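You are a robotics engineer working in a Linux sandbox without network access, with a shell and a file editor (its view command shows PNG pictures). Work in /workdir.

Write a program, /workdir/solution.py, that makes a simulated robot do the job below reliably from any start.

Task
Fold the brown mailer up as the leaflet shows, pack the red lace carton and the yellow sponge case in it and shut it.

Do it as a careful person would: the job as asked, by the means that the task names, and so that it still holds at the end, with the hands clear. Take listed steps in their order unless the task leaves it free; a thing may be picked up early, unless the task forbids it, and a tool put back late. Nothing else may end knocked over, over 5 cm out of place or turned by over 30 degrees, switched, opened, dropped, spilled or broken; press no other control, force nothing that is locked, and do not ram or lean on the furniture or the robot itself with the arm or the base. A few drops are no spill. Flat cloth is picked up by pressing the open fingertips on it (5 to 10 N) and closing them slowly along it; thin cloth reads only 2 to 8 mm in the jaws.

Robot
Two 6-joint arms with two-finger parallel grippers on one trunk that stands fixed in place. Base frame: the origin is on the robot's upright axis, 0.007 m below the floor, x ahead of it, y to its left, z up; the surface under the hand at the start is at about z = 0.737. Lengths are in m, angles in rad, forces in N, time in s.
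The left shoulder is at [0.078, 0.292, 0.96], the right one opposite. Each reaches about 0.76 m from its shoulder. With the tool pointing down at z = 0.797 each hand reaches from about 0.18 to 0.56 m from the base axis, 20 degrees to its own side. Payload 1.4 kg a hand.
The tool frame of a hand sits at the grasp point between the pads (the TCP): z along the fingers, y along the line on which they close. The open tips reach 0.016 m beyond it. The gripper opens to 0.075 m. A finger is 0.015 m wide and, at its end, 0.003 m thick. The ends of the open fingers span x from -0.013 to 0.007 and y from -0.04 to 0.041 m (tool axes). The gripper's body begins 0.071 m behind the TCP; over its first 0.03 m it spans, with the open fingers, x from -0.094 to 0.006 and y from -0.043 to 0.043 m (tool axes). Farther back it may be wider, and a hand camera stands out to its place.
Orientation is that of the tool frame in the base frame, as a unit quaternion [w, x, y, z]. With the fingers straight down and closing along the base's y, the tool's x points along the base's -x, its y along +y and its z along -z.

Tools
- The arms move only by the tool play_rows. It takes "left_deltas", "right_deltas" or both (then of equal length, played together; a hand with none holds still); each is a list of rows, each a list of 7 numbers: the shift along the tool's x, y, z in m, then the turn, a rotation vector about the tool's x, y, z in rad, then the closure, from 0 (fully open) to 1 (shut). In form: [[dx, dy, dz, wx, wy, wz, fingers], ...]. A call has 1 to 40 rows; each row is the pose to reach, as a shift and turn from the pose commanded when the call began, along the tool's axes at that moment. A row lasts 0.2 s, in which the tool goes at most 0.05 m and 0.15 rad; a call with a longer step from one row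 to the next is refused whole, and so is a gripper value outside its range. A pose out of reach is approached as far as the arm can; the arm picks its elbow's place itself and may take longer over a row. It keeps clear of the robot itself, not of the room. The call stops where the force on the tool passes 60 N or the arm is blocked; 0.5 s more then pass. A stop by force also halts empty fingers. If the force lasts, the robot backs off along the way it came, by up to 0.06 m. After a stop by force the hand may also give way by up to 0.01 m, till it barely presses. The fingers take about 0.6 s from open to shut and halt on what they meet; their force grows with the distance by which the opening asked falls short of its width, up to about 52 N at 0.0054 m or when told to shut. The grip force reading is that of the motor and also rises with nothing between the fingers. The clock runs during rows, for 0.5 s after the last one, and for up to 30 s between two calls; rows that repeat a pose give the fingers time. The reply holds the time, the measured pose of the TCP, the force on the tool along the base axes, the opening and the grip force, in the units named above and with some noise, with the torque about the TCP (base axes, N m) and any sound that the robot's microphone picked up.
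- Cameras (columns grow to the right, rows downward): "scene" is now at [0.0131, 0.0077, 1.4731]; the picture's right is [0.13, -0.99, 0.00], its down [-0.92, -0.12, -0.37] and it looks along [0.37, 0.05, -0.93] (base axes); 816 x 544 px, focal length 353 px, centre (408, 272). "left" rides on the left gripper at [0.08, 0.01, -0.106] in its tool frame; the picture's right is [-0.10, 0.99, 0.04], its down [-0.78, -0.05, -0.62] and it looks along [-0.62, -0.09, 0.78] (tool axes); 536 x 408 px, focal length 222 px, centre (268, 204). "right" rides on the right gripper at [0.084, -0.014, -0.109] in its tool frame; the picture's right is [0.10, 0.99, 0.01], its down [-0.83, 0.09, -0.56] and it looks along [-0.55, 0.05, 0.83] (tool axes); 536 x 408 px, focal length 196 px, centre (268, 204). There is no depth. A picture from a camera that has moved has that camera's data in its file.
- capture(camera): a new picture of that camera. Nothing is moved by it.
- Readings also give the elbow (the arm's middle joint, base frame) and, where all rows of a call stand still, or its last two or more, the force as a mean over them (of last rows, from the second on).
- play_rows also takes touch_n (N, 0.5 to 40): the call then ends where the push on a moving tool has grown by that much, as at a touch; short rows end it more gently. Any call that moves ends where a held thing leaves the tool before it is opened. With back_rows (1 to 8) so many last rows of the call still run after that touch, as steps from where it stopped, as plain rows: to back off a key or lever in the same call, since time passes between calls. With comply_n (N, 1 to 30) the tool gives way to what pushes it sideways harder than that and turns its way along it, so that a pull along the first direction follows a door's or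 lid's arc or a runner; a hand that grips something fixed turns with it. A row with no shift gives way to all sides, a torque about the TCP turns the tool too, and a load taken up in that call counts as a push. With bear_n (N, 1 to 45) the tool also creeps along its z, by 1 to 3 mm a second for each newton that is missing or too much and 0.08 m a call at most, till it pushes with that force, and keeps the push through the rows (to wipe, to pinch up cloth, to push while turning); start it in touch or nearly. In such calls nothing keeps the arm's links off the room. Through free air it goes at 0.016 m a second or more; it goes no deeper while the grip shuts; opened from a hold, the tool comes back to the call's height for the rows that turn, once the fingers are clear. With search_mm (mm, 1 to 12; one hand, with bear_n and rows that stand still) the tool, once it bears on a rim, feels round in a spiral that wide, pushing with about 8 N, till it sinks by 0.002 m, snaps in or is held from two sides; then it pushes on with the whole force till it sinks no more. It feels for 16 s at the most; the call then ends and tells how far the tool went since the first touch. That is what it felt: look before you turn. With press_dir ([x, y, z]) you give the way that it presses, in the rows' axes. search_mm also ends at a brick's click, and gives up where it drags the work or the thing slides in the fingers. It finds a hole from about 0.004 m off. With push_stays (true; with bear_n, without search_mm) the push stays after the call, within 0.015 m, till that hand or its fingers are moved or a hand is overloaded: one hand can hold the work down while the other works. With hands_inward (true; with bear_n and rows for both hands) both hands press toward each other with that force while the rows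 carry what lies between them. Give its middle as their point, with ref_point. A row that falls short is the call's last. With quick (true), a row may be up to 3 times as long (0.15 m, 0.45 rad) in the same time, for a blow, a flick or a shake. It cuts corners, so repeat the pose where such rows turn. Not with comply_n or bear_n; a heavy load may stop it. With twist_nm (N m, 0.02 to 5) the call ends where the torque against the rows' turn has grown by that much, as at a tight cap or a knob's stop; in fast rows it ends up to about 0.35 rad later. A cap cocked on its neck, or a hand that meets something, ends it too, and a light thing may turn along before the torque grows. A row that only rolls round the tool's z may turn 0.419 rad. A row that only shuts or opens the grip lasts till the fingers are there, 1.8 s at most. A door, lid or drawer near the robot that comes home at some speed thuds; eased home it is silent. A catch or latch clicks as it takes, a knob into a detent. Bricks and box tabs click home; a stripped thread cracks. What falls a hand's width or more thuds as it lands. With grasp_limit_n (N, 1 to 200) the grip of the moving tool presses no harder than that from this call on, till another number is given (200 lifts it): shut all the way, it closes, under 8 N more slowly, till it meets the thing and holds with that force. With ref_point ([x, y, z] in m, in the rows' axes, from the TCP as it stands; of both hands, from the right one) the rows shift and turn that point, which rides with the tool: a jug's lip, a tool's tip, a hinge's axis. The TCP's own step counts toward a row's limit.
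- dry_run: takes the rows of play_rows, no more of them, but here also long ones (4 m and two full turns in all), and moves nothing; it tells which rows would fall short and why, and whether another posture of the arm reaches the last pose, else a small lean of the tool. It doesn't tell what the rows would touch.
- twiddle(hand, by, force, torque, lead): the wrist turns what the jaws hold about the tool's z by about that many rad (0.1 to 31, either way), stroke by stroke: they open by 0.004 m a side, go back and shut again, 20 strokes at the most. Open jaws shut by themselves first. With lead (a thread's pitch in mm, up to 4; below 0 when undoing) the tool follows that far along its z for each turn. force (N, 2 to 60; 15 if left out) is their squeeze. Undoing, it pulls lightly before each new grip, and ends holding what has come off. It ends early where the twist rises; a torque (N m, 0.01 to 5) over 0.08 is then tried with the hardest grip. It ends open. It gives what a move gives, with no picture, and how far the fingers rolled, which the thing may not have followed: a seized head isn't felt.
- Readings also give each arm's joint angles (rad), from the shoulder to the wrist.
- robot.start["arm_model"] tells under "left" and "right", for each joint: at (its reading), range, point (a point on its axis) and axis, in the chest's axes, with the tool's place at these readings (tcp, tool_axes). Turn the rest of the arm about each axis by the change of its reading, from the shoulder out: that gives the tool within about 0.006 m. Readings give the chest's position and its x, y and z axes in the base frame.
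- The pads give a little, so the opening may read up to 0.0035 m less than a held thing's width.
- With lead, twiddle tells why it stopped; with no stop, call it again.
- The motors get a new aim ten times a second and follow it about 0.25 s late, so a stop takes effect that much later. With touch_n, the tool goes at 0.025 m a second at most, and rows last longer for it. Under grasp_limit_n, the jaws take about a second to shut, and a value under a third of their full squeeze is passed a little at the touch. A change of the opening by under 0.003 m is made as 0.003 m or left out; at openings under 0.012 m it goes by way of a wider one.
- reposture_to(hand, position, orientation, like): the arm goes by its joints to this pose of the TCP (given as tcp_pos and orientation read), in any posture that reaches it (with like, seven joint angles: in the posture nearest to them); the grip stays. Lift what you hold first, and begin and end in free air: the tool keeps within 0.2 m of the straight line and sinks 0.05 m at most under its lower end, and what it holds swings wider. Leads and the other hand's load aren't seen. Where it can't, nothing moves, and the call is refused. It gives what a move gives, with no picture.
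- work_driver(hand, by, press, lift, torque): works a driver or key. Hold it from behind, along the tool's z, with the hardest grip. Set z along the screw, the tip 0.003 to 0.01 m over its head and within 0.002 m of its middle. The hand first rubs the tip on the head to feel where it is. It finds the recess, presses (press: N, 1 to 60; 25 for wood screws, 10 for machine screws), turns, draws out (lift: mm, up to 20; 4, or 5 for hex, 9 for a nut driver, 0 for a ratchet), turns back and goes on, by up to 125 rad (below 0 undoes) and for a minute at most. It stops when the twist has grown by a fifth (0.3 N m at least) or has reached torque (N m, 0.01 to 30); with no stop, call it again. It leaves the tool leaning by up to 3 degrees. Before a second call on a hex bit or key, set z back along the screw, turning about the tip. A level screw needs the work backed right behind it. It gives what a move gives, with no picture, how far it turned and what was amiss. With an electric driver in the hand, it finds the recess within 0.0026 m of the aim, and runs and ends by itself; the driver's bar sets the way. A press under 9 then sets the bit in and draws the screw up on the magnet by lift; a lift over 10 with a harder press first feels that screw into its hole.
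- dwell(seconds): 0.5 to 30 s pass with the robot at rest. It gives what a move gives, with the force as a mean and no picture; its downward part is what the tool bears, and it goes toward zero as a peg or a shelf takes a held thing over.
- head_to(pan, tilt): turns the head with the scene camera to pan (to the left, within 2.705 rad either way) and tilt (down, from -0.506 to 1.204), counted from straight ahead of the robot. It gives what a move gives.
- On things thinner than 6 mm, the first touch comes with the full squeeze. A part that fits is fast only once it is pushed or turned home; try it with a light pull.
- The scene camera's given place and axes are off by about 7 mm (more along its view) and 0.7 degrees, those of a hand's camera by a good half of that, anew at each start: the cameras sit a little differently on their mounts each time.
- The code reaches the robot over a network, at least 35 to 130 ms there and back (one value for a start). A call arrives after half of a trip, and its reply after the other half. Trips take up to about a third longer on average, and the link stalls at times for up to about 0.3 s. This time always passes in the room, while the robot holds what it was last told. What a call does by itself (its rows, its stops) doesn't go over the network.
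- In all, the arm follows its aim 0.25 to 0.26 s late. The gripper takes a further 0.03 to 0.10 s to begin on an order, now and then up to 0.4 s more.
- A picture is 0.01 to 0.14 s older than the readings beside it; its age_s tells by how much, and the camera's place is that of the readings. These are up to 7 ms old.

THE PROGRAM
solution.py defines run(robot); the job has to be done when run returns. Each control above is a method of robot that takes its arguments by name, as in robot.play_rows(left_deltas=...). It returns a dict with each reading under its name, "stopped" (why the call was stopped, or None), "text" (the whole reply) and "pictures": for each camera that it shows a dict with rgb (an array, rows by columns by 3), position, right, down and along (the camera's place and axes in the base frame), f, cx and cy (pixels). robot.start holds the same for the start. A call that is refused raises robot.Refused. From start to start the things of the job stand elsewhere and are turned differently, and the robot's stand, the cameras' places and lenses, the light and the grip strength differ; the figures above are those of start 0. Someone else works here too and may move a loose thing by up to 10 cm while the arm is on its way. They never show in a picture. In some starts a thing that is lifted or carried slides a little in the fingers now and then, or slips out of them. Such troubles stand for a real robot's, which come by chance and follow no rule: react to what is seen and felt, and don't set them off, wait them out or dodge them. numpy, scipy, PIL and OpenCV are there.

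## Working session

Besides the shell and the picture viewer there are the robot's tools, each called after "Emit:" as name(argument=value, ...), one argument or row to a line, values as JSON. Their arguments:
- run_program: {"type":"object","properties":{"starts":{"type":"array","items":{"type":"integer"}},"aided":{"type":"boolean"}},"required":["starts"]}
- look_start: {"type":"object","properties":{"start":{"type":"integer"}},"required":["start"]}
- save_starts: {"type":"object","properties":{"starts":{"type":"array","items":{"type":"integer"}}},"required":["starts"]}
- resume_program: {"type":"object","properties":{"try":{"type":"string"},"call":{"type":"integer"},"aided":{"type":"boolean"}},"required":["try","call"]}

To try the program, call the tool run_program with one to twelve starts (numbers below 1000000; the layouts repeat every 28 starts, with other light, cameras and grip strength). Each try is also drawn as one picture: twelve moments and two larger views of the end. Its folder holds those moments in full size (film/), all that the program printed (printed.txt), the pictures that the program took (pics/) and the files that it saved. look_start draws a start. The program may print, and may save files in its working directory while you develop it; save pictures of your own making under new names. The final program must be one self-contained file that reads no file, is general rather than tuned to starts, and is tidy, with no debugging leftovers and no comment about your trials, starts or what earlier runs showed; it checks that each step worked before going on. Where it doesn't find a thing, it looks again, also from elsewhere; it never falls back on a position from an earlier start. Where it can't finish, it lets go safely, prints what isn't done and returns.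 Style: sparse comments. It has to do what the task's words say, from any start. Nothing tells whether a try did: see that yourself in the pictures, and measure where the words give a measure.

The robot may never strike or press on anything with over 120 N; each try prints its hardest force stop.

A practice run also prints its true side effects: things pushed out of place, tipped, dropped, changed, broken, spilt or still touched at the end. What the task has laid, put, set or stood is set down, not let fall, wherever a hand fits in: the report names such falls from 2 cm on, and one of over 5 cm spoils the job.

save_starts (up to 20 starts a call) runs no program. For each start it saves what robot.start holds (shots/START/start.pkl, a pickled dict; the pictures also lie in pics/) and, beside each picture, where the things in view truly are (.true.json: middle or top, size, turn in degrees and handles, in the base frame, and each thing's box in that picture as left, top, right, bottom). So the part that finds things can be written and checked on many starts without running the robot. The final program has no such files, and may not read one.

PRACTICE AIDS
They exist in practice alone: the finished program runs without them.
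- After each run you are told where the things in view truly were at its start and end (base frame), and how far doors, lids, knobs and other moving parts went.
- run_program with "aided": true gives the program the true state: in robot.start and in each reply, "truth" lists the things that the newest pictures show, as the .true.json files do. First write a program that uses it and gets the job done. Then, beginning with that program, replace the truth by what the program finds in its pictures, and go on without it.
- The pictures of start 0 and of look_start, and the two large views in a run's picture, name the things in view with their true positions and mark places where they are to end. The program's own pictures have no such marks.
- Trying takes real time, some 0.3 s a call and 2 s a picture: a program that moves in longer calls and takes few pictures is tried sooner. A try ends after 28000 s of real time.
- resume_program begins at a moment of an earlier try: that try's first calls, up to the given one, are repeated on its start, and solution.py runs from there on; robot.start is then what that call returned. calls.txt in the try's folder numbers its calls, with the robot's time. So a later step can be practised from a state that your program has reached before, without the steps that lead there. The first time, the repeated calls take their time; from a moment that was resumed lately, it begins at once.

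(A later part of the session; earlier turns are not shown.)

```bash
cd /workdir && wc -l src/* && cat src/d_motion.py
```

```text
  168 src/a_geom.py
   97 src/b_model.py
  309 src/c_world.py
  105 src/d_motion.py
  168 src/e_job.py
  259 src/f_fold.py
   76 src/g_pack.py
  139 src/h_close.py
   45 src/i_run.py
  106 src/z_dev.py
 1472 total


# ---------------------------------------------------------------- moving

UPRIGHT = np.array([[0, -1, 0], [-1, 0, 0], [0, 0, -1.0]])
AHEAD = planar(0, 0, 0, -90)


def aim(spin=0, to_x=0, to_y=0):
    """Fingers down and camera at the front, spun about Z, then pointed toward X and Y (degrees)."""
    return rot(np.radians([to_y, -to_x, 0])) @ rot([0, 0, np.radians(spin)]) @ UPRIGHT


def sided(hand, T):
    return T if hand == "right" else np.diag([-1, 1, 1, 1]) @ T @ np.diag([1, -1, 1, 1])


def lean(degrees):
    """Leans a hand outward, about Y."""
    return rot([0, np.radians(degrees), 0])


def polar(radius, angle, behind=0):
    """A point in the XZ plane, that far behind a panel that stands at the angle."""
    return np.array([radius * cosd(angle) + behind * sind(angle), 0, radius * sind(angle) - behind * cosd(angle)])


def touching(point, normal, R):
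    """Where the shut fingertips have to be to touch a face at a point."""
    x, y, _ = R.T
    return point + 3.5 * x + (7.5 * abs(x @ normal) + 3 * abs(y @ normal)) * normal


def tcp_reading(reply, hand):
    w, x, y, z = reply[hand + "_orientation"]
    return pose(1000 * np.array(reply[hand + "_tcp_pos"]), Rotation.from_quat([x, y, z, w]).as_matrix())


class Arms:
    """Moves the true fingertips along waypoints: (position, orientation, opening)."""

    def __init__(self, robot, world):
        self.robot, self.world, self.reply = robot, world, robot.start
        self.command = {h: tcp_reading(robot.start, h) for h in HANDS}
        self.opening = {h: min(1000 * robot.start[h + "_width"], MAX_OPENING) for h in HANDS}
        self.heard, self.slipped = "", False

    def target(self, hand):
        return self.world.true_tcp(hand, self.command[hand]) @ TIP

    def tip(self, hand):
        return self.world.true_tcp(hand, tcp_reading(self.reply, hand)) @ TIP

    def width(self, hand):
        return 1000 * self.reply[hand + "_width"]

    def force(self, hand):
        return np.array(self.reply.get(hand + "_mean force", self.reply[hand + "_contact_force"]))

    def move(self, frame, paths, speed=150, settle=0, **options):
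        """Both hands pass their n-th waypoints together; speed is in mm/s."""
        tracks = {h: [(self.target(h), self.opening[h])] for h in paths}
        for i in range(max(map(len, paths.values()))):
            legs, count = {}, 1
            for h, path in paths.items():
                p, R, opening = path[min(i, len(path) - 1)]
                T, was = tracks[h][-1]
                twist = between(T, frame @ pose(p, R))
                legs[h] = T, twist, was, opening
                count = max(count, np.linalg.norm(twist[:3]) / (0.2 * speed),
                            np.linalg.norm(twist[3:]) / 0.13, abs(opening - was) / 25)
            count = int(np.ceil(count - 0.02))
            for h, (T, twist, was, opening) in legs.items():
                tracks[h] += [(nudged(T, twist * k / count), was + (opening - was) * k / count)
                              for k in range(1, count + 1)]
        rows = {h: [(self.world.command_for(h, T @ inv(TIP)), opening)
                    for T, opening in track[1:] + track[-1:] * settle] for h, track in tracks.items()}
        while any(rows.values()):
            rows = self.play(rows, options)

    def play(self, rows, options):
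        """Plays as many rows as fit in a call and gives back those that are left."""
        deltas = {}
        for h, track in rows.items():
            steps = [(inv(self.command[h]) @ T, opening) for T, opening in track[:40]]
            deltas[h + "_deltas"] = [np.r_[D[:3, 3] / 1000, rotvec(D[:3, :3]),
                                           np.clip(1 - opening / MAX_OPENING, 0, 1)].tolist()
                                     for D, opening in steps]
        self.reply = self.robot.play_rows(**deltas, **options)
        for h, track in rows.items():
            self.command[h], self.opening[h] = track[:40][-1]
        dev_played(self, rows)  # DEV
        self.heard += "".join(re.findall(r"heard:.*", self.reply["text"]))
        stop = self.reply["stopped"]
        if not stop and "out of reach" not in self.reply["text"]:
            return {h: track[40:] for h, track in rows.items()}
        count = max(map(len, rows.values()))
        rows = {h: rows.get(h) or [(self.command[h], self.opening[h])] * count for h in HANDS}
        self.command = {h: tcp_reading(self.reply, h) for h in HANDS}
        if "left the tool" not in str(stop):
            raise Failed("a move fell short: " + str(stop or "out of reach"))
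        self.slipped = True
        done = min(int(re.search(r"row (\d+)", stop)[1]), count) - 1
        return {h: [(nudged(self.command[h], between(self.command[h], track[done][0]) / 2), track[done][1])]
                + track[done:] for h, track in rows.items()}
```

```bash
cd /workdir && cat src/e_job.py src/i_run.py
```

```text
# ---------------------------------------------------------------- the job

REST = (215, -10, 110), aim(0, 0, 15), 0
HIGH = (190, 20, 205), aim(90, -50), 0
SIDE_VIEW = (160, -80, 170), aim(90, -25), MAX_OPENING
FRONT_RIM = (68, -67, 49), aim(90, -48)
PACKING_SLANT = 30
SQUEEZE = {"carton": 0.5, "case": 1.7}
FEW_EDGES = 24
TILT = panel_pose("right outer", {"right outer": -7})


def ear_distance(hand, box):
    return np.linalg.norm(apply(box, (170 * SIDE[hand], 90, 0))[:2] - (60, -300 * SIDE[hand]))


def ear_slant(hand, box):
    """How far a hand has to point ahead to work on its back ear."""
    return np.interp(ear_distance(hand, box), (200, 380, 430, 520), (-20, 11, 14, 30))


def best_grasp(hand, place, box):
    """The slant and fingertip pose with which an arm best reaches an item, clear of the stand and the mailer."""
    def merit(option):
        slant, T = option
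        margin = min(joint_margin(joints_for(hand, pose((0, 0, z)) @ T @ inv(TIP))) for z in (0, 85))
        bulk = apply(T, [(84, 0, -125), (-70, 0, -100)])
        room = bulk[:, 0].min() - 205
        if abs((inv(box) @ T)[0, 3]) > 110:
            room = min(room, abs(apply(inv(box), bulk)[:, 0]).min() - 175)
        spin = (SIDE[hand] * np.degrees(np.arctan2(T[0, 1], -T[1, 1])) + 300) % 360 - 120
        return min(margin, room / 150 + 0.15, 0.15) - abs(spin - 45) / 5000 - abs(slant - PACKING_SLANT) / 600

    return max(((slant, place @ planar(0, 0, 8, turn) @ pose(R=aim(0, 0, slant)))
                for turn in (0, 180) for slant in (PACKING_SLANT, 45, 10, -10, -30)), key=merit)


class Job:
    def __init__(self, robot):
        self.robot = robot
        self.world = World(robot.start)
        self.arms = Arms(robot, self.world)
        self.lead = self.holder = None
        self.failures, self.lost = 0, False

    @property
    def near(self):
        """The hand on whose side the mailer lies."""
        return "left" if apply(self.world.box, (0, 100, 0))[1] > 0 else "right"

    def view(self, camera):
        reply = self.robot.capture(camera=camera)
        dev_truth(reply)  # DEV
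        DEV['log'].append(['pic', DEV['call'], camera, reply, self.world.x.copy(), self.world.P.copy()])  # DEV
        return View(camera, reply["pictures"][camera])

    def go(self, hands, path, speed=150, settle=0, **options):
        self.go_both({h: path for h in ([hands] if hands in HANDS else hands)}, speed, settle, **options)

    def go_both(self, paths, speed=150, settle=0, **options):
        """Waypoints are written for the right hand and may end in a force to push with."""
        box, tracks = self.world.box, {}
        for hand, path in paths.items():
            for p, R, opening, *push in path:
                T = box @ sided(hand, pose(p, R))
                if push:
                    force = box[:3, :3] @ (push[0] * np.array([SIDE[hand], 1, 1]))
                    T = nudged(T, give(hand, T, force, *push[1:]))
                tracks.setdefault(hand, []).append((T[:3, 3], T[:3, :3], opening))
        self.arms.move(np.eye(4), tracks, speed, settle, **options)

    def tip(self, hand):
        return sided(hand, inv(self.world.box) @ self.arms.tip(hand))

    def target(self, hand):
        return sided(hand, inv(self.world.box) @ self.arms.target(hand))

    def lag(self, hand):
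        return self.target(hand)[:3, 3] - self.tip(hand)[:3, 3]

    def park(self, *hands):
        self.arms.move(AHEAD, {h: [((SIDE[h] * 400, 300, 930), aim(), 0)] for h in hands}, 220)

    def insist(self, goals, tries=1, speed=40):
        """Moves on to waypoints, making up for the lag that the readings show."""
        for _ in range(tries):
            self.go_both({h: [(p + np.clip(self.lag(h), -30, 30), R, opening)]
                          for h, (p, R, opening) in goals.items()}, speed)
            if all(np.linalg.norm(self.tip(h)[:3, 3] - goals[h][0]) < 2 for h in goals):
                return True
        return False

    def straight(self, hand, p, R):
        """The waypoint that stays where it would be if the mailer lay straight."""
        turn = rot([0, 0, SIDE[hand] * np.radians(-90 - self.world.x[self.world.PLACE][3])])
        return turn @ p, turn @ R

    def leave(self, *hands):
        def way_out(hand):
            T = self.tip(hand)
            (x, y, z), R, opening = T[:3, 3], T[:3, :3], self.arms.opening[hand]
            aside = [((REST[0][0], y, z), R, opening)] if z > 115 and x < 190 else []
            return [((x, y, max(z, 100)), R, opening), *aside, (*self.straight(hand, *REST[:2]), 0)]

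        self.go_both({h: way_out(h) for h in hands})

    def survey(self, expected=(), others=(), camera="scene", reach=120):
        """Finds the mailer again; folds that were worked on are as expected or like one of the others."""
        world, view = self.world, self.view(camera)
        guesses, changes = [dict(expected, **folds) for folds in [{}, *others]], {(0, 0, 0, 0)}
        world.loosen(5, 2)
        if camera == "scene":
            for folds in (expected, world.likeliest(view, guesses)):
                change = world.search(view, reach, reach // 4, folds)[1]
                changes.add(tuple(change * (abs(change) > [8, 8, 1, 4]).any()))
        fits = [(FEW_EDGES, world.x, world.P)]
        for change in changes:
            world.x, world.P = map(np.copy, fits[0][1:])
            world.x[world.PLACE] += change
            if any(change): print('  MOVED?', np.array(change))  # DEV
            for name, angle in world.likeliest(view, guesses).items():
                world.expect(name, angle, 6)
            fits.append((world.observe(view), world.x, world.P))
        count, world.x, world.P = max(fits, key=lambda fit: fit[0])
        DEV['log'][-1] += [self.world.x.copy(), self.world.P.copy()]  # DEV
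        self.lost = count == FEW_EDGES
        if self.lost:
            raise Failed("the mailer is not seen where it should be")
        return world.folds

    def measure(self, crease, expected, camera="scene", top=110):
        angles = sorted(range(0, top + 1, 10), key=lambda a: abs(a - expected))
        return self.survey({crease: expected}, [{crease: a} for a in angles], camera)[crease]

    def find_blank(self):
        world = self.world
        self.park(*HANDS)
        for pan, tilt in ((None, None), (0, 1.1), (0.5, 1.1), (-0.5, 1.1)):
            if tilt:
                self.robot.head_to(pan=pan, tilt=tilt)
            view = self.view("scene")
            fit, change = world.search(view, 240, 72)
            if fit > 0.55:
                world.learn_hues(view, change)
                world.reset(world.PLACE, world.x[world.PLACE] + change, [30, 30, 8, 5])
                if world.observe(view) > 120:
                    world.see_table(view)
                    return
        raise Failed("the flat mailer is not in view")

    def calibrate(self):
        """Pictures of the blank from several postures tell where the hands truly are."""
        world = self.world
        frame = planar(*world.x[world.PLACE][:3], -90)
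        stations = [(130, -30, 170, 0, 0, 10), (150, 0, 70, 0, 0, 0), (130, 0, 70, -75, -25, 0),
                    (130, 130, 80, 0, 0, 35), (150, 20, 90, 45, -35, 0)]
        for dx, dy, dz, spin, to_x, to_y in stations:
            self.arms.move(frame, {h: [((s * dx, dy, dz), aim(s * spin, s * to_x, to_y), 0)]
                                   for h, s in SIDE.items()}, 200, settle=2)
            for h in HANDS:
                view = self.view(h)
                if h not in world.hues:
                    world.learn_hues(view, world.search(view, 60, 9)[1])
                world.observe(view)
        self.leave(*HANDS)
        self.lead = min(HANDS, key=lambda h: ear_distance(h, world.box))

    def back_off(self):
        """Lets go and takes both hands clear."""
        for _ in range(3):
            try:
                self.go_both({h: [(T[:3, 3], T[:3, :3], self.arms.opening[h])] for h in HANDS for T in [self.tip(h)]})
                for hand in sorted(HANDS, key=self.arms.width, reverse=True):
                    width, T = self.arms.width(hand), self.tip(hand)
                    retreat = np.clip(130 - T[0, 3], 30, 150) if T[0, 2] < -0.5 else 30
                    self.release(hand, min(width + 20, MAX_OPENING) if width > 0.9 else 0, retreat)
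                self.leave(*HANDS)
                if self.lost:
                    self.park(*HANDS)
                    self.survey(reach=240)
                    self.leave(*HANDS)
                return
            except (Failed, self.robot.Refused) as trouble:
                print("RETRY back off", trouble)  # DEV
                continue

    def attempt(self, step, *arguments):
        for self.failures in range(4):
            try:
                step(*arguments)
                return True
            except (Failed, self.robot.Refused) as trouble:
                print("RETRY", trouble)  # DEV
                self.back_off()
        return False

    def steps(self):
        return [("find the mailer", self.find_blank),
                ("calibrate the hands", self.calibrate),
                ("fold one back ear", lambda: self.fold_back_ear(self.lead)),
                ("square the blank up", self.square_up),
                ("fold the other back ear", lambda: self.fold_back_ear(OTHER[self.lead])),
                ("raise the back wall", self.start_walls),
                ("raise the front wall", self.fold_front),
                ("turn the front ears in", self.turn_front_ears),
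                ("lock one side wall", self.first_side),
                ("lock the other side wall", self.second_side),
                *[(f"pack the {item}", self.pack, item) for item in ITEMS],
                *[(f"fold the {h} wing", self.fold_wing, h) for h in HANDS],
                ("fold the tuck", self.fold_tuck),
                ("shut the lid", self.shut_lid)]
```

```bash
cd /workdir && cat src/f_fold.py
```

```text
    def press(self, hand, xy, R, height=100, force=(0, 0, -25)):
        self.go(hand, [((*xy, height), R, 0), ((*xy, 12), R, 0)])
        self.go(hand, [((*xy, -4), R, 0), ((*xy, 0), R, 0, force)], 40)

    def pry(self, hand, push):
        """Lifts a flat back ear by the friction of one pad on its edge, until its crease takes a set."""
        R = lean(5) @ aim(0, 0, ear_slant(hand, self.world.box))
        to_centre = MAX_OPENING / 2 * R[:, 1]

        def pad(radius, angle, z, force=(0, 0, 0)):
            return polar(radius, angle) + (105, 92, z) + to_centre, R, MAX_OPENING, force

        self.go(hand, [pad(70, 0, 90), pad(70, 0, 12)])
        self.go(hand, [pad(70, 0, -3), pad(70, 0, -3, (0, 0, -10))], 40)
        table = (self.tip(hand)[:3, 3] - to_centre)[2]
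        self.go(hand, [pad(70, 0, table, (0, 0, -4)), pad(60, 0, table, (-push, 0, -6))], 50)
        self.go(hand, [pad(60, 0, table, (-push, 0, 2))], 6)
        self.go(hand, [pad(60, a, table, polar(-push, a)) for a in np.linspace(5, 52, 9)], 20, 8)
        self.go(hand, [pad(62, 40, table), pad(80, 35, 0), pad(80, 35, 30)], 60)

    def fold_back_ear(self, hand):
        ear, slant = hand + " back ear", ear_slant(hand, self.world.box)
        angle = self.measure(ear, self.world.folds[ear])
        p, R = self.straight(OTHER[hand], (30, 30, 0), aim(0, -20, 10))
        self.press(OTHER[hand], p[:2], R)
        for push in (9, 12, 15):
            if angle < 12:
                self.pry(hand, push)
                self.go(hand, [((205, 60, 60), aim(20 + min(slant, 0), 0, slant + 15), MAX_OPENING)])
                angle = self.measure(ear, 20, hand, 60)
        if angle < 12:
            raise Failed(f"the {ear} does not come off the table")
        self.crease(hand, planar(105, 88, 0, 0), aim(min(slant, 0), 0, slant), (30, 25), 0, 25)
        self.leave(*HANDS)
        if self.measure(ear, 87) < 70:
            raise Failed(f"the {ear} does not stand")

    def pinch_back_ear(self, hand, wall, to_y):
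        """Gives the hand's waypoint as a function of the back wall's angle and the mailer's tipping."""
        grip = inv(panel_pose("back", {"back": wall}))[:3, :3] @ aim(0, 0, to_y)

        def holding(angle, tipping=np.eye(4), opening=0, above=0):
            T = tipping @ panel_pose("back", {"back": angle}) @ pose((105, 102, 36), grip) @ pose((0, 0, -above))
            return T[:3, 3], T[:3, :3], opening

        p, R, _ = holding(wall, above=45)
        self.go(hand, [(p + (0, -15, 25), aim(0, 0, to_y + 8), 40), (p, R, 40), holding(wall, opening=40)], 120)
        self.go(hand, [holding(wall)], settle=2)
        self.check_grip(hand, "back ear")
        return holding

    def check_grip(self, hand, part):
        if self.arms.width(hand) < 0.9:
            raise Failed(f"the {hand} hand does not hold the {part}")

    def square_up(self):
        """Carries the mailer by a standing ear to where both hands work best."""
        world = self.world
        self.park(*HANDS)
        self.survey()
        goal = world.free_place(self.view("scene"), np.array([385, 0, 0, -90]))
        print('goal', goal)  # DEV
        self.leave(*HANDS)
        for _ in range(3):
            start, wall = world.x[world.PLACE].copy(), world.folds["back"]
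            way = (goal - start) * (1, 1, 0, 1)
            if (abs(way) < [8, 20, 1, 3]).all():
                return
            slant = max(ear_slant(self.lead, planar(*place)) for place in (start, goal))
            holding = self.pinch_back_ear(self.lead, wall, slant + 5 - wall / 5)
            shifts = [inv(world.box) @ planar(*start + share * way + (0, 0, 2, 0)) for share in np.linspace(0, 1, 6)]
            self.go(self.lead, [holding(wall, shift) for shift in shifts], 50, 2)
            world.x[world.PLACE] += way
            self.go(self.lead, [holding(wall), holding(wall, opening=40), holding(wall, opening=40, above=55)], 70)
            self.leave(self.lead)
            self.survey()

    def start_walls(self):
        """Tips the floor up from the held front wall, then lowers it from the back wall."""
        def tipped(angle):
            return panel_pose("front", {"front": -angle})

        def slant_and_top(wall):
            to_y = np.interp(self.world.box[0, 3] - 0.7 * wall * (self.world.box[0, 3] > 370),
                             (315, 340, 385, 420), (-12, 0, 3, 12))
            return to_y, min(wall + 53 - max(to_y, 0), 88)

        hand, wall = self.near, self.measure("back", self.world.folds["back"], top=60)
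        R = aim(90, -25)
        self.press(OTHER[hand], (70, -82), R)
        to_y, top = slant_and_top(wall)
        holding = self.pinch_back_ear(hand, wall, to_y)
        self.go(hand, [holding(wall, tipped(a)) for a in np.linspace(9, 54, 6)], 70, 25)
        self.check_grip(hand, "back ear")
        self.go(OTHER[hand], [((70, -82, 35), R, 0)])
        self.go(hand, [holding(top + (wall - top) * a / 54, tipped(a)) for a in np.linspace(45, 0, 6)], 70)
        self.press(OTHER[hand], (80, -40), R, 35)
        self.world.expect("front", 26, 6)
        for left in range(5, -1, -1):
            rest = 0.57 * (top - 14)
            self.go(hand, [holding((top + rest) / 2), holding(rest), holding(rest, opening=40),
                           holding(rest, opening=40, above=55)], 70)
            wall = self.measure("back", rest, top=60)
            if wall > 45 or top > 84 or not left:
                break
            to_y, top = slant_and_top(wall)
            holding = self.raise_back(hand, wall, top, to_y)
        self.leave(*HANDS)
        if wall < 28:
            raise Failed("the back wall took no set")

    def crease(self, hand, hinge, grip, tilts, push, dwell):
        """Gets under a pried panel and bends it over."""
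        def finger(point, angle, push=0):
            R = hinge[:3, :3] @ lean(np.interp(angle, (20, 70), tilts)) @ grip
            return apply(hinge, point), R, 0, hinge[:3, :3] @ polar(0, angle, -push * min(angle / 60, 1))

        angles = np.linspace(75, 148, 6)
        self.go(hand, [finger((78, 0, 60), 0), finger((75, 0, 5), 0)], 100)
        self.go(hand, [finger(polar(63, a) - (3, 0, 15), a, push * (a > 20)) for a in (18.5, 30, 45, 60, 75)], 40)
        self.go(hand, [finger(polar(48, a, 2), a, push) for a in angles], 40, dwell)
        self.go(hand, [finger(polar(48, a, 2), a) for a in angles[-2::-1]] + [finger((40, 0, 90), 50)], 100)

    def fold_front(self):
        self.square_up()
        hand = OTHER[self.near]
        self.go(hand, [((120, -110, 90), aim(90, -20, 0), 0), ((80, -130, 70), aim(90, -20, 0), 0)])
        self.press(OTHER[hand], (20, 28), aim(15, -10, 13), force=(0, -7, -33))
        self.crease(hand, planar(60, -66.5, 0, -90), aim(180, 0, -20), (5, 30), 5.5, 75)
        self.leave(hand)
        self.leave(OTHER[hand])
        if self.measure("front", 87, top=90) < 65:
            raise Failed("the front wall does not stand")

    def turn_front_ears(self):
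        def holding(angle, opening=0, above=0):
            T = panel_pose("right front ear", {"front": 87, "right front ear": angle})
            T = T @ pose((140, -103 - above, 1.5), rot([np.pi / 2, 0, 0]) @ aim(-90, -8))
            return T[:3, 3], T[:3, :3], opening

        start = {h: max(self.world.folds[h + " front ear"], 10) for h in HANDS}
        self.go_both({h: [holding(a, 60, 70), holding(a, 60)] for h, a in start.items()}, 120)
        self.go_both({h: [holding(a)] for h, a in start.items()}, settle=2)
        for hand in HANDS:
            self.check_grip(hand, "front ear")
        for hand in HANDS:
            self.go(hand, [holding(a) for a in np.linspace(start[hand], 149, 11)[1:]], 60, 20)
            self.go(hand, [holding(a) for a in (125, 100, 83)], 100)
        self.go(HANDS, [holding(83, 40), holding(85, 40, 70)], 100)
        self.leave(*HANDS)
        ears = [h + " front ear" for h in HANDS]
        folds = self.survey(dict.fromkeys(ears, 85), [{ear: a} for a in (50, 25, 0) for ear in ears])
        if min(folds[ear] for ear in ears) < 55:
            raise Failed("the front ears did not stay turned in")

    def raise_back(self, hand, wall, top, to_y):
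        holding = self.pinch_back_ear(hand, wall, to_y)
        self.go(hand, [holding(a) for a in np.linspace(wall, top, 6)[1:]], 70, 15)
        return holding

    def roll_side(self, hand, holding):
        """The other hand holds the mailer; it tilts it to let a finger under a flap that lies flat."""
        def fingers(point, tilt, opening=0, to_y=30):
            R = lean(tilt) @ aim(0, 0, to_y)
            return point + (0, 8, 0) - opening / 2 * R[:, 1], R, opening

        def rising(angle, out=0):
            return fingers(polar(130, angle) + (101 + out, 0, np.interp(angle, (15, 55), (-17, -11))),
                           35, 0, np.interp(angle, (15, 50), (10, 30)))

        def over(angle, outer=90, gap=2):
            tilt = np.interp(angle, (180, 210, 240, 270), (30, 25, 15, 0))
            point = polar(63, outer) + polar(6.8, (outer + angle) / 2) + polar(45, angle, gap) + (108.3, 0, 1.5)
            return fingers(point, tilt, MAX_OPENING if angle < 170 or outer < 90 else (110 - point[0]) / cosd(tilt))

        holder, folds = OTHER[hand], self.world.folds
        outer, bend = min(folds[hand + " outer"], 89), folds[hand + " top"] + folds[hand + " inner"]
        if outer + bend < 30:
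            if self.failures:
                self.pinch(hand, (98, -20, 35), aim(0, 0, 20), MAX_OPENING)
                self.release(hand, 60)
            p, R, _ = rising(15, 28)
            self.go(holder, [holding(TILT)], 50)
            self.go(hand, [(p + (0, 0, 70), R, 0), (p, R, 0), rising(15)], 120)
            path, bend = [rising(a) for a in (25, 40, 55, 70)], 0
        else:
            p, R, opening = over(outer + bend, outer, 15)
            self.go(hand, [(p + (0, 0, 50), R, opening), (p, R, opening)], 120)
            path = [over(a + bend, a) for a in np.linspace(outer, 89, 4)]
        self.go(holder, [holding(np.eye(4)), (*holding(np.eye(4)), (0, 0, -12))], 50)
        self.go(hand, path, 60)
        self.go(hand, [over(a) for a in (90, 110, 135, 160, 180, 195, 210, 225) if a >= 90 + bend] + [over(240)], 40)
        if not self.click_tabs(hand):
            raise Failed(f"the {hand} side's tabs did not click")
        for name in ("front ear", "back ear", "outer", "top", "inner"):
            self.world.expect(f"{hand} {name}", 90, 1)
        for name in ("front", "back"):
            self.world.expect(name, 89, 2)

    def see_side(self, hand):
        names = [f"{hand} {name}" for name in ("outer", "top", "inner")]
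        guesses = [dict(zip(names, (outer, bend, bend))) for bend in (0, 15, 30, 45, 60, 80) for outer in range(0, 91, 15)]
        self.survey(guesses[0], guesses[1:])

    def squeeze_side(self, hand):
        """Brings the inner wall up to the ears; the roll of the jaws lifts its tabs over the floor."""
        R = aim(0, 0, 30)
        for low in (20, 15, 12, 12):
            self.go(hand, [((97, 10, low), lean(-3) @ R, 26), ((104, 10, low + 3), R, 12)], 10)
            self.go(hand, [((105, 10, low + 3), R, 0)], settle=2)
            if self.arms.width(hand) < 12:
                return self.arms.width(hand) > 5.5
        return False

    def click_tabs(self, hand):
        """The palm bears on the ridge while the jaws lightly keep the tabs over their slots."""
        def bearing(opening, push):
            return (105, 22, 26), aim(0, 0, 50), opening, (0, 0, -push), PALM

        self.arms.heard = ""
        if not self.squeeze_side(hand):
            return False
        self.go(hand, [((105, 10, 25), aim(0, 0, 30), 13), ((105, 22, 32), aim(0, 0, 50), 13)], 40)
        push = 20
        for newtons in (29, 33, 37, 38, 38, 38):
            for _ in range(4):
                self.go(hand, [bearing(17, 0)], 30, 1)
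                self.go(hand, [bearing(0, 0)], 30, 3, grasp_limit_n=12)
                if self.arms.reply[hand + "_gripper_force"] < 20:
                    break
            for opening in (0, 0, 0, 12.5):
                self.go(hand, [bearing(opening, push)], 30, 3)
                push += np.clip(0.6 * (newtons - self.arms.force(hand)[2]), -10, 8)
            if "click" in self.arms.heard:
                break
        self.go(hand, [bearing(16, push + 4)], 30, 3, grasp_limit_n=200)
        self.go(hand, [((105, 22, 32), aim(0, 0, 50), 22), ((105, 8, 25), aim(0, 0, 30), 22)], 40)
        return "click" in self.arms.heard

    def first_side(self):
        holder = self.holder = self.holder or self.near
        self.see_side(OTHER[holder])
        holding = self.raise_back(holder, self.measure("back", self.world.folds["back"], top=60), 88, 3)
        top = 88 + np.clip(87 - self.measure("back", 85), -8, 8)
        self.go(holder, [holding(top)], 50)
        self.roll_side(OTHER[holder], lambda tilt: holding(top, tilt))
        self.go(holder, [holding(top), holding(top), holding(top, opening=40)], 50)
        self.leave(*HANDS)

    def second_side(self):
        hand, holder = self.holder, OTHER[self.holder]
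        self.see_side(hand)
        p, R = (105, 8, 25), aim(0, 0, 30)
        self.go(holder, [((105, -5, 100), R, 36), (p, R, 36), (p, R, 0)], 120, 2)
        self.check_grip(holder, "side wall")
        self.roll_side(hand, lambda tilt: (apply(tilt, p), tilt[:3, :3] @ R, 0))
        self.go(holder, [(p, R, 0), (p, R, 0), (p, R, 24)], 50)
        self.leave(*HANDS)
```

```bash
cd /workdir && cat src/g_pack.py src/h_close.py src/z_dev.py; cat dev/x.py dev/res.sh dev/build.sh
```

```text
    def find_item(self, item):
        table = pose((400, 0, self.world.box[2, 3]))
        for spot in ((320, 205, 960), (470, 330, 930), (250, 330, 950)):
            self.arms.move(AHEAD, {h: [(np.multiply(spot, (s, 1, 1)), aim(0, 0, 15), 0)] for h, s in SIDE.items()}, 220)
            for camera in ("scene", *HANDS):
                place = self.world.find_item(self.view(camera), item, table, 560)
                if place is not None:
                    return place
        raise Failed(f"the {item} is nowhere in view")

    def is_packed(self, item, place):
        corners = [(x * ITEMS[item][0] / 2, y * ITEMS[item][1] / 2, 0) for x in (-1, 1) for y in (-1, 1)]
        return (abs(apply(inv(self.world.box) @ place, corners) - (0, 10, 0))[:, :2] < (88, 72)).all()

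    def carry(self, hand, stations, speed=150, settle=0, **options):
        path = [(T[:3, 3] + (0, 0, up), T[:3, :3], opening) for T, up, opening in stations]
        self.arms.move(np.eye(4), {hand: path}, speed, settle, **options)

    def pick(self, hand, item, place, misses):
        """Lifts the item and gives the fingers' slant. They close no more than needed, since a carton is soft."""
        self.carry(hand, [(pose(place[:3, 3], self.arms.target(hand)[:3, :3]), 160, MAX_OPENING)], 200)
        for _ in range(3):
            self.carry(hand, [(best_grasp(hand, place, self.world.box)[1], 80, MAX_OPENING)], 200, 2)
            seen = self.world.find_item(self.view(hand), item, place, 130)
            if seen is None and not misses:
                return None
            was, place = place, place if seen is None else seen
            if np.linalg.norm(between(was, place)[:3]) < 25:
                break
        slant, grasp = best_grasp(hand, place, self.world.box)
        width = ITEMS[item][0 if self.world.item_width > 36 else 2]
        self.carry(hand, [(grasp, 40, MAX_OPENING), (grasp, 0, MAX_OPENING)], 100)
        for opening in width - SQUEEZE[item] - np.arange(0, 3, 0.4):
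            self.carry(hand, [(grasp, 0, width + 10)], settle=1)
            self.carry(hand, [(grasp, 0, opening)], settle=1)
            if self.arms.reply[hand + "_gripper_force"] > 1.8:
                self.carry(hand, [(grasp, 15, opening)], 100)
                return slant
        self.carry(hand, [(grasp, 0, MAX_OPENING), (grasp, 40, MAX_OPENING)], 100)
        return None

    def set_down(self, hand, item, path, R):
        """Carries the item along the path, as long as it stays in the fingers, and lets go."""
        width = self.arms.opening[hand]
        for p in path:
            self.arms.slipped = False
            self.go(hand, [(p, R, width)], 120 if p[2] > 15 else 40)
            if self.arms.slipped and p[2] > 18:
                if self.world.find_item(self.view(hand), item, pose(self.arms.tip(hand)[:3, 3] - (0, 0, 8)), 20) is None:
                    break
        self.go(hand, [(p, R, width + 14)], settle=2)
        self.go(hand, [((p[0], p[1] - 15, 100), R, width + 14)], 100)

    def pack(self, item):
        place, misses = np.eye(4), 0
        for _ in range(7):
            was, place = place, self.find_item(item)
            misses = min(misses + 1, 3) if np.linalg.norm(between(was, place)[:3]) < 20 else 0
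            self.survey()
            print('item', item, (inv(self.world.box) @ place)[:2, 3], self.world.item_width)  # DEV
            if self.is_packed(item, place):
                return
            hand = "right" if (inv(self.world.box) @ place)[0, 3] > 0 else "left"
            slant = self.pick(hand, item, place, misses)
            print('item width', self.world.item_width)  # DEV
            x, y, _ = self.tip(hand)[:3, 3]
            if slant == PACKING_SLANT:
                back = 66 - ITEMS[item][1] / 2
                over = [(x, y, 85)] if x < 200 else [(190, -10, 25), (160, -10, 85)]
                down = [(40, 0, 85), (40, 5, 55), (40, 5, 18), (40, back, 15), (40, back, 9)]
                self.set_down(hand, item, over + down, aim(0, 0, slant))
            elif slant is not None:
                self.set_down(hand, item, [(250, 0, 25), (250, 0, 7)], aim(0, 0, slant))
            self.leave(*HANDS)
        raise Failed(f"the {item} could not be put in")

    def pinch(self, hand, p, R, opening=36, approach=60):
        p = np.array(p, float)
        self.go(hand, [(p - approach * R[:, 2], R, opening), (p, R, opening)], 120)
        self.go(hand, [(p, R, 0)], settle=2)
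        self.check_grip(hand, "card")

    def release(self, hand, opening=36, retreat=60):
        T = self.tip(hand)
        p, R = T[:3, 3], T[:3, :3]
        self.go(hand, [(p, R, self.arms.opening[hand]), (p, R, opening), (p, R, opening), (p - retreat * R[:, 2], R, opening)], 100)

    def crease_wing(self, hand, top):
        def finger(angle, radius=45, push=4, gap=1.5):
            R = rot([0, 0, -np.radians(min(angle, 90))]) @ aim(90, -40)
            R = lean(np.interp(angle, (30, 90, 145), (0, 15, 20))) @ R
            normal = np.array([sind(angle), cosd(angle), 0])
            point = (97, 68, 150) + radius * np.array([cosd(angle), -sind(angle), 0]) + gap * normal
            return touching(point, normal, R), R, 0, -push * normal

        self.go(hand, [finger(0, 110, 0, 22), finger(0, 45, 0, 22)])
        self.go(hand, [finger(a) for a in np.linspace(10, 90, 6)], 50)
        self.go(hand, [finger(a) for a in np.linspace(100, top, 5)], 50, 25)
        self.go(hand, [finger(a, push=0) for a in (120, 95, 70)] + [finger(60, 90, 0, 30)], 80)

    def fold_wing(self, hand):
        wing = hand + " wing"
        self.survey()
        for top in (156, 166, 174):
            self.go(HANDS, [HIGH])
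            self.pinch(OTHER[hand], (64, 69, 180), aim(90, -52), approach=75)
            self.crease_wing(hand, top)
            self.release(OTHER[hand], retreat=75)
            self.go(HANDS, [((200, -30, 170), aim(90, -45), 0)])
            if self.measure(wing, 88) > 83:
                return
        raise Failed(f"the {wing} springs back too far")

    def handier(self, p, R, *_):
        """The hand that reaches a waypoint with more to spare."""
        return max(HANDS, key=lambda h: joint_margin(joints_for(h, self.world.box @ sided(h, pose(p, R)) @ inv(TIP))))

    def fold_tuck(self):
        def holding(lid, tuck):
            T = panel_pose("tuck", {"back": 89, "lid": lid, "tuck": tuck})
            T = T @ pose((60, 288, 1.5), rot([-np.pi / 2, 0, 0]) @ aim(90, -42))
            return T[:3, 3], T[:3, :3], 0

        def see_tuck(*angles):
            guesses = [{"tuck": tuck, "lid": self.world.folds["lid"] + off} for tuck in angles for off in (0, -5, 5)]
            folds = self.survey(guesses[0], guesses[1:])
            return folds["lid"], folds["tuck"]

        hand, (lid, tuck) = self.handier(*holding(-29, 105)), see_tuck(0, 15, 30, 52)
        if tuck > 30:
            return
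        self.go(hand, [((170, 0, 230), aim(90, -45), 36), ((130, 50, 230), aim(90, -45), 36)])
        self.pinch(OTHER[hand], *FRONT_RIM)
        self.pinch(hand, *holding(lid, tuck)[:2], approach=50)
        self.go(hand, [holding(-0.28 * a, a) for a in np.linspace(tuck + 15, 105, 7)], 60, 5)
        self.check_grip(hand, "tuck")
        self.go(hand, [holding(-10, 75), holding(10, 55)], 60)
        self.release(hand, retreat=50)
        self.release(OTHER[hand], retreat=90)
        self.go_both({hand: [((170, -20, 240), aim(90, -45), 36), SIDE_VIEW], OTHER[hand]: [SIDE_VIEW]})
        if see_tuck(52, 30, 15, 0)[1] < 25:
            raise Failed("the tuck took no set")

    def see_lid(self, hand, lid, tuck):
        """The angles of the lowered lid and its tuck, as a hand's camera sees them from the side."""
        self.go(hand, [SIDE_VIEW])
        others = [{"lid": a, "tuck": t} for a in range(90, 9, -10) for t in (95, 55, 40, 70)]
        folds = self.survey({"lid": lid, "tuck": tuck}, others, hand)
        return folds["lid"], folds["tuck"]

    def tuck_in(self, lid, tuck):
        """One pad bends the tuck and takes it down behind the front wall, where the other finger takes the lid over."""
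        def fingers(panel, point, lid, finger, opening=60, to_y=17, tuck=0):
            R = rot([np.radians(to_y), 0, 0]) @ aim(90, -35)
            point = apply(panel_pose(panel, {"back": 90, "lid": lid, "tuck": tuck}), point)
            return point + (0, slid, 0) - finger * opening / 2 * R[:, 1] - 4 * R[:, 0], R, opening

        def bending(lid, tuck, gap=0):
            return fingers("tuck", (15, 298, -gap), lid, 1, tuck=tuck)

        def lowering(angle):
            return bending(angle, tuck + np.interp(angle - lid, (0, 15, 60), (0, 7, 15)))

        def closing(lid, push=6, gap=0, opening=MAX_OPENING):
            return (*fingers("lid", (15, 197.5, -gap), lid, -1, opening, np.interp(lid, (80, 87), (6, -6))),
                    (0, 0, -push), (0, -SIDE[hand] * opening / 2, 0))

        def stop(x, y, z=45):
            R = lean(58) @ aim(90, 0, -15)
            return (x, y, z) - 3 * R[:, 1] + 3.5 * R[:, 0], R, 0

        back, aside, slid = self.handier(*stop(-10, 81)), ((160, 60, 170), aim(90, -45), 0), 0
        hand = OTHER[back]
        p, R, opening = bending(lid, tuck, 25)
        self.go(hand, [(p + (130, 0, 20), R, opening), (p, R, opening)])
        if lid < 12:
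            self.pinch(back, *FRONT_RIM)
            self.go(hand, [lowering(lid), lowering(16)], 40)
            self.release(back, retreat=90)
            self.go(back, [SIDE_VIEW])
        self.go(hand, [lowering(a) for a in np.linspace(max(lid, 16), 58, 6)], 50)
        self.go(back, [aside, stop(40, 85, 100), stop(-10, 81), stop(-20, 68)], 100)
        bend = 115 + 4 * self.failures
        for angle, bent in [(59, 80), (58, 92), (57, 104), *[(57, bend)] * 3, (64, bend), (67, bend - 2), (70, bend - 6)]:
            self.insist({back: stop(-20, 64), hand: bending(angle, bent)})
            slid = self.tip(back)[1, 3] - 68
            if self.arms.force(hand)[2] > 17:
                raise Failed("the tuck stands on the front wall")
        self.go_both({back: [stop(-20, 66)], hand: [closing(77, opening=68)]}, 30)
        self.go_both({back: [stop(-10, 81)], hand: [closing(80)]}, 30)
        self.go(back, [stop(40, 85, 100), aside], 100)
        if self.see_lid(back, 76, 98)[1] < 80:
            raise Failed("the tuck is not inside the front wall")
        self.go(hand, [closing(a, 9) for a in (83, 87, 90)], 30, 5)
        self.go(hand, [closing(90, 0, 40), SIDE_VIEW], 80)

    def shut_lid(self):
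        hand, R = self.near, aim(90, -35)
        self.go(HANDS, [SIDE_VIEW])
        lid, tuck = self.measure("lid", self.world.folds["lid"], top=60), 52
        if lid > 12:
            lid, tuck = self.see_lid(hand, lid, tuck)
        if tuck < 80:
            self.tuck_in(lid, tuck)
            self.survey({"lid": 88, "tuck": 92})
            if self.see_lid(hand, 84, 95)[0] < 72:
                raise Failed("the tuck came out again")
        self.go(hand, [((15, -45, 115), R, 0)])
        self.go(hand, [((15, -45, 66), R, 0), ((15, -45, 64), R, 0, (0, 0, -10))], 40, 20)
        height = self.tip(hand)[2, 3]
        self.go(hand, [((15, -45, 115), R, 0), SIDE_VIEW], 100)
        self.survey({"lid": 90, "tuck": 90})
        if height > 69 or self.see_lid(hand, 85, 94)[0] < 76:
            raise Failed("the lid does not stay shut")


import pickle, time, os
np.set_printoptions(precision=1, suppress=True, linewidth=200)
DEV = dict(n=0, log=[], verbose=True, call=0, out=None)
_print = print
def print(*a, **k):
    k['file'] = DEV['out']; k['flush'] = True
    _print(*a, **k)
class Counted:
    def __init__(s, r): s.r = r; s.start = r.start; s.Refused = r.Refused
    def __getattr__(s, n):
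        def f(**k):
            out = getattr(s.r, n)(**k); DEV['call'] += 1
            return out
        return f
def dev_played(arms, rows):
    r = arms.reply
    DEV['log'].append(('play', DEV['call'], {k: v for k, v in r.items() if k != 'pictures'}, dict(arms.command), dict(arms.opening), arms.world.x.copy(), arms.world.P.copy()))
    extra = [l for l in r['text'].split('\n') if not l.startswith(('left_', 'right_', 'left joints', 'right joints', 'chest', 'head', 'time_s', 'stops so far'))]
    B = inv(arms.world.box)
    s = '#%d t%.0f' % (DEV['call'], r['time_s'])
    for h in HANDS:
        p = (B @ arms.tip(h))[:3, 3]; e = p - (B @ arms.target(h))[:3, 3]
        if h in rows or np.linalg.norm(e - DEV.get('e' + h, e)) > 1.5:
            DEV['e' + h] = e
            s += ' | %s %s e%s F%s w%.0f' % (h[0].upper() if h in rows else h[0], p.round(0).astype(int).tolist(), e.round(0).astype(int).tolist(), (B[:3, :3] @ r[h + '_contact_force']).round(0).astype(int).tolist(), arms.width(h))
    f = dev_names(r.get('truth', [])); was = DEV.setdefault('f', {})
    ch = {k: f[k] for k in CREASES if k in f and abs(f[k] - was.get(k, 0)) > 0.9}; was.update(ch)
    for t in r.get('truth', []):
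        if t['name'] == 'brown mailer':
            m = (t['centre'], t['yaw'], t['tilt'])
            if m != DEV.get('m'): s += ' BOX%s %s %s' % m
            DEV['m'] = m
    if DEV['verbose'] or extra: print(s.replace(', ', ','), dev_short(ch), *extra)
def dev_names(truth):
    return {t['name'].replace('brown mailer ', '').replace(' wall', '').replace('lid wing', 'wing').replace(' flap', ''): t['now'] for t in truth if 'now' in t}
def dev_draw(world, view, im=None, k=1):
    im = view.rgb.copy() if im is None else im
    C = world.camera(view)[0]
    poses = world.box @ panel_poses(world.folds)
    pts = np.einsum('nij,nj->ni', poses[EDGE_PANEL, :3, :3], EDGE_POINT) + poses[EDGE_PANEL, :3, 3]
    vis = first_hit(poses, C[:3, 3], pts)[0] > np.linalg.norm(pts - C[:3, 3], axis=1) - 4
    uv = view.project(C, pts[vis])
    for u in uv[view.shows(uv)]: cv2.circle(im, tuple(np.round((u + .5) * k - .5).astype(int)), 0 if k == 1 else 1, (0, 255, 255), -1)
    return im
def dev_seen(world, view, uv, agree):
    DEV['n'] += 1
    im = dev_draw(world, view)
    for u, a in zip(uv, agree): cv2.circle(im, tuple(np.round(u).astype(int)), 1, (255, 0, 255) if a else (255, 0, 0), -1)
    cv2.imwrite('seen_%02d.jpg' % DEV['n'], im[..., ::-1])
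    print('  seen', DEV['n'], view.camera, agree.sum(), 'of', len(uv), world.x[world.PLACE], dev_short({k: v for k, v in world.folds.items() if abs(v) > 1}))
def dev_short(f):
    return ' '.join('%s=%.0f' % (k.replace('left ', 'L').replace('right ', 'R').replace('front ear', 'fe').replace('back ear', 'be'), v) for k, v in f.items())
def dev_truth(r):
    if 'truth' not in r: return
    f = {}
    for t in r['truth']:
        n = t['name'].replace('brown mailer ', '').replace(' wall', '').replace('lid wing', 'wing').replace(' flap', '')
        if 'now' in t: f[n] = t['now']
        if n == 'brown mailer': print('  TRUE', t['centre'], t['yaw'], 'tilt', t['tilt'], end=' ')
    print(dev_short({k: f[k] for k in CREASES if k in f and abs(f[k]) > 0.6})); DEV.setdefault('f', {}).update(f)
    return f
def dev_run(robot, resume, body):
    DEV['out'] = open('log.txt', 'w')
    robot = Counted(robot)
    if resume:
        run, call = resume; DEV['call'] = call
        log = pickle.load(open('/workdir/runs/%s/log.pkl' % run, 'rb'))
        if run.startswith('006'): log = log[:1] + [(e[0], e[1] - 1, *e[2:]) for e in log[1:]]
        robot.start = log[0][3]
    job = Job(robot)
    if resume:
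        job.world.mount, job.world.hues = log[0][1:3]
        e = [e for e in log if e[0] == 'play' and e[1] <= call][-1]
        job.arms.command, job.arms.opening, job.arms.reply = dict(e[3]), dict(e[4]), e[2]
        if e[2]['stopped'] or run.startswith('048'): job.arms.command = {h: tcp_reading(e[2], h) for h in HANDS}
        for e in log[1:]:
            if e[1] <= call and e[0] == 'play': DEV.setdefault('f', {}).update(dev_names(e[2].get('truth', [])))
        e = [e for e in log[1:] if e[1] <= call][-1]
        job.world.x, job.world.P = e[-2].copy(), e[-1].copy()
    DEV['log'].append(('head', job.world.mount, job.world.hues, robot.start))
    if resume: DEV['log'] += [e for e in log[1:] if e[1] <= call and e[0] == 'play']
    try:
        body(job)
    except Exception:
        import traceback; print(''.join(l for l in traceback.format_exc().splitlines(True) if not l.strip().startswith(('~', '^'))))
    pickle.dump(DEV['log'], open('log.pkl', 'wb'))
def dev_tr(j, cam='scene'):
    v = j.view(cam); return v
def dev_f(j, cam):
    j.view(cam)
    r = DEV['log'][-1][3]
    return {t['name'].replace('brown mailer ', '').replace(' wall', '').replace('lid wing', 'wing').replace(' flap', ''): t['now'] for t in r['truth'] if 'now' in t}
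def dev_dry(robot, deltas):
    r = robot.dry_run(**deltas)
    if r['text'] not in DEV.setdefault('dry', set()): print('DRY', {k: v for k, v in r.items() if k != 'truth'})
    DEV['dry'].add(r['text'])
def dev_look(j, h):
    a = j.tip(h); j.look(h); b = j.tip(h)
    print('   tip moved', between(a, b)[:3], np.degrees(between(a, b)[3:]), 'play', j.world.x[j.world.PLAY][:3], np.degrees(j.world.x[j.world.PLAY][3:]))
def dev_sync(j):
    """believe the true folds, then look"""
    j.view('scene'); f = dict(DEV['f'])
    for k in CREASES: j.world.expect(k, f.get(k, 0), 0.5)
    j.world.loosen(4, 1.5); j.look('scene')
def body(j,first=0,last=99):
    for k,(name,f,*a) in list(enumerate(j.steps()))[first:last+1]:
        print('==',k,name,'after call',DEV['call']); DEV['step']=k
        if not j.attempt(f,*a): print('GAVE UP'); return
    j.park(*HANDS); j.view('scene'); print('DONE')
def run(robot): dev_run(robot, None, body)
#!/bin/bash
# res.sh "[(run,call),..]" "first,last" ["{run:{attr:val}}"]
cd /workdir; (cat dev/x_res.py; echo "RES=$1; STEPS=$2; SET=${3:-dict()}") > dev/x_tmp.py; dev/build.sh x_tmp.py
#!/bin/bash
# usage: build.sh exp.py
cd /workdir && cat src/a_geom.py src/b_model.py src/c_world.py src/d_motion.py src/e_job.py src/[f-y]_*.py src/z_dev.py dev/$1 > solution.py && python3 -m py_compile solution.py
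```

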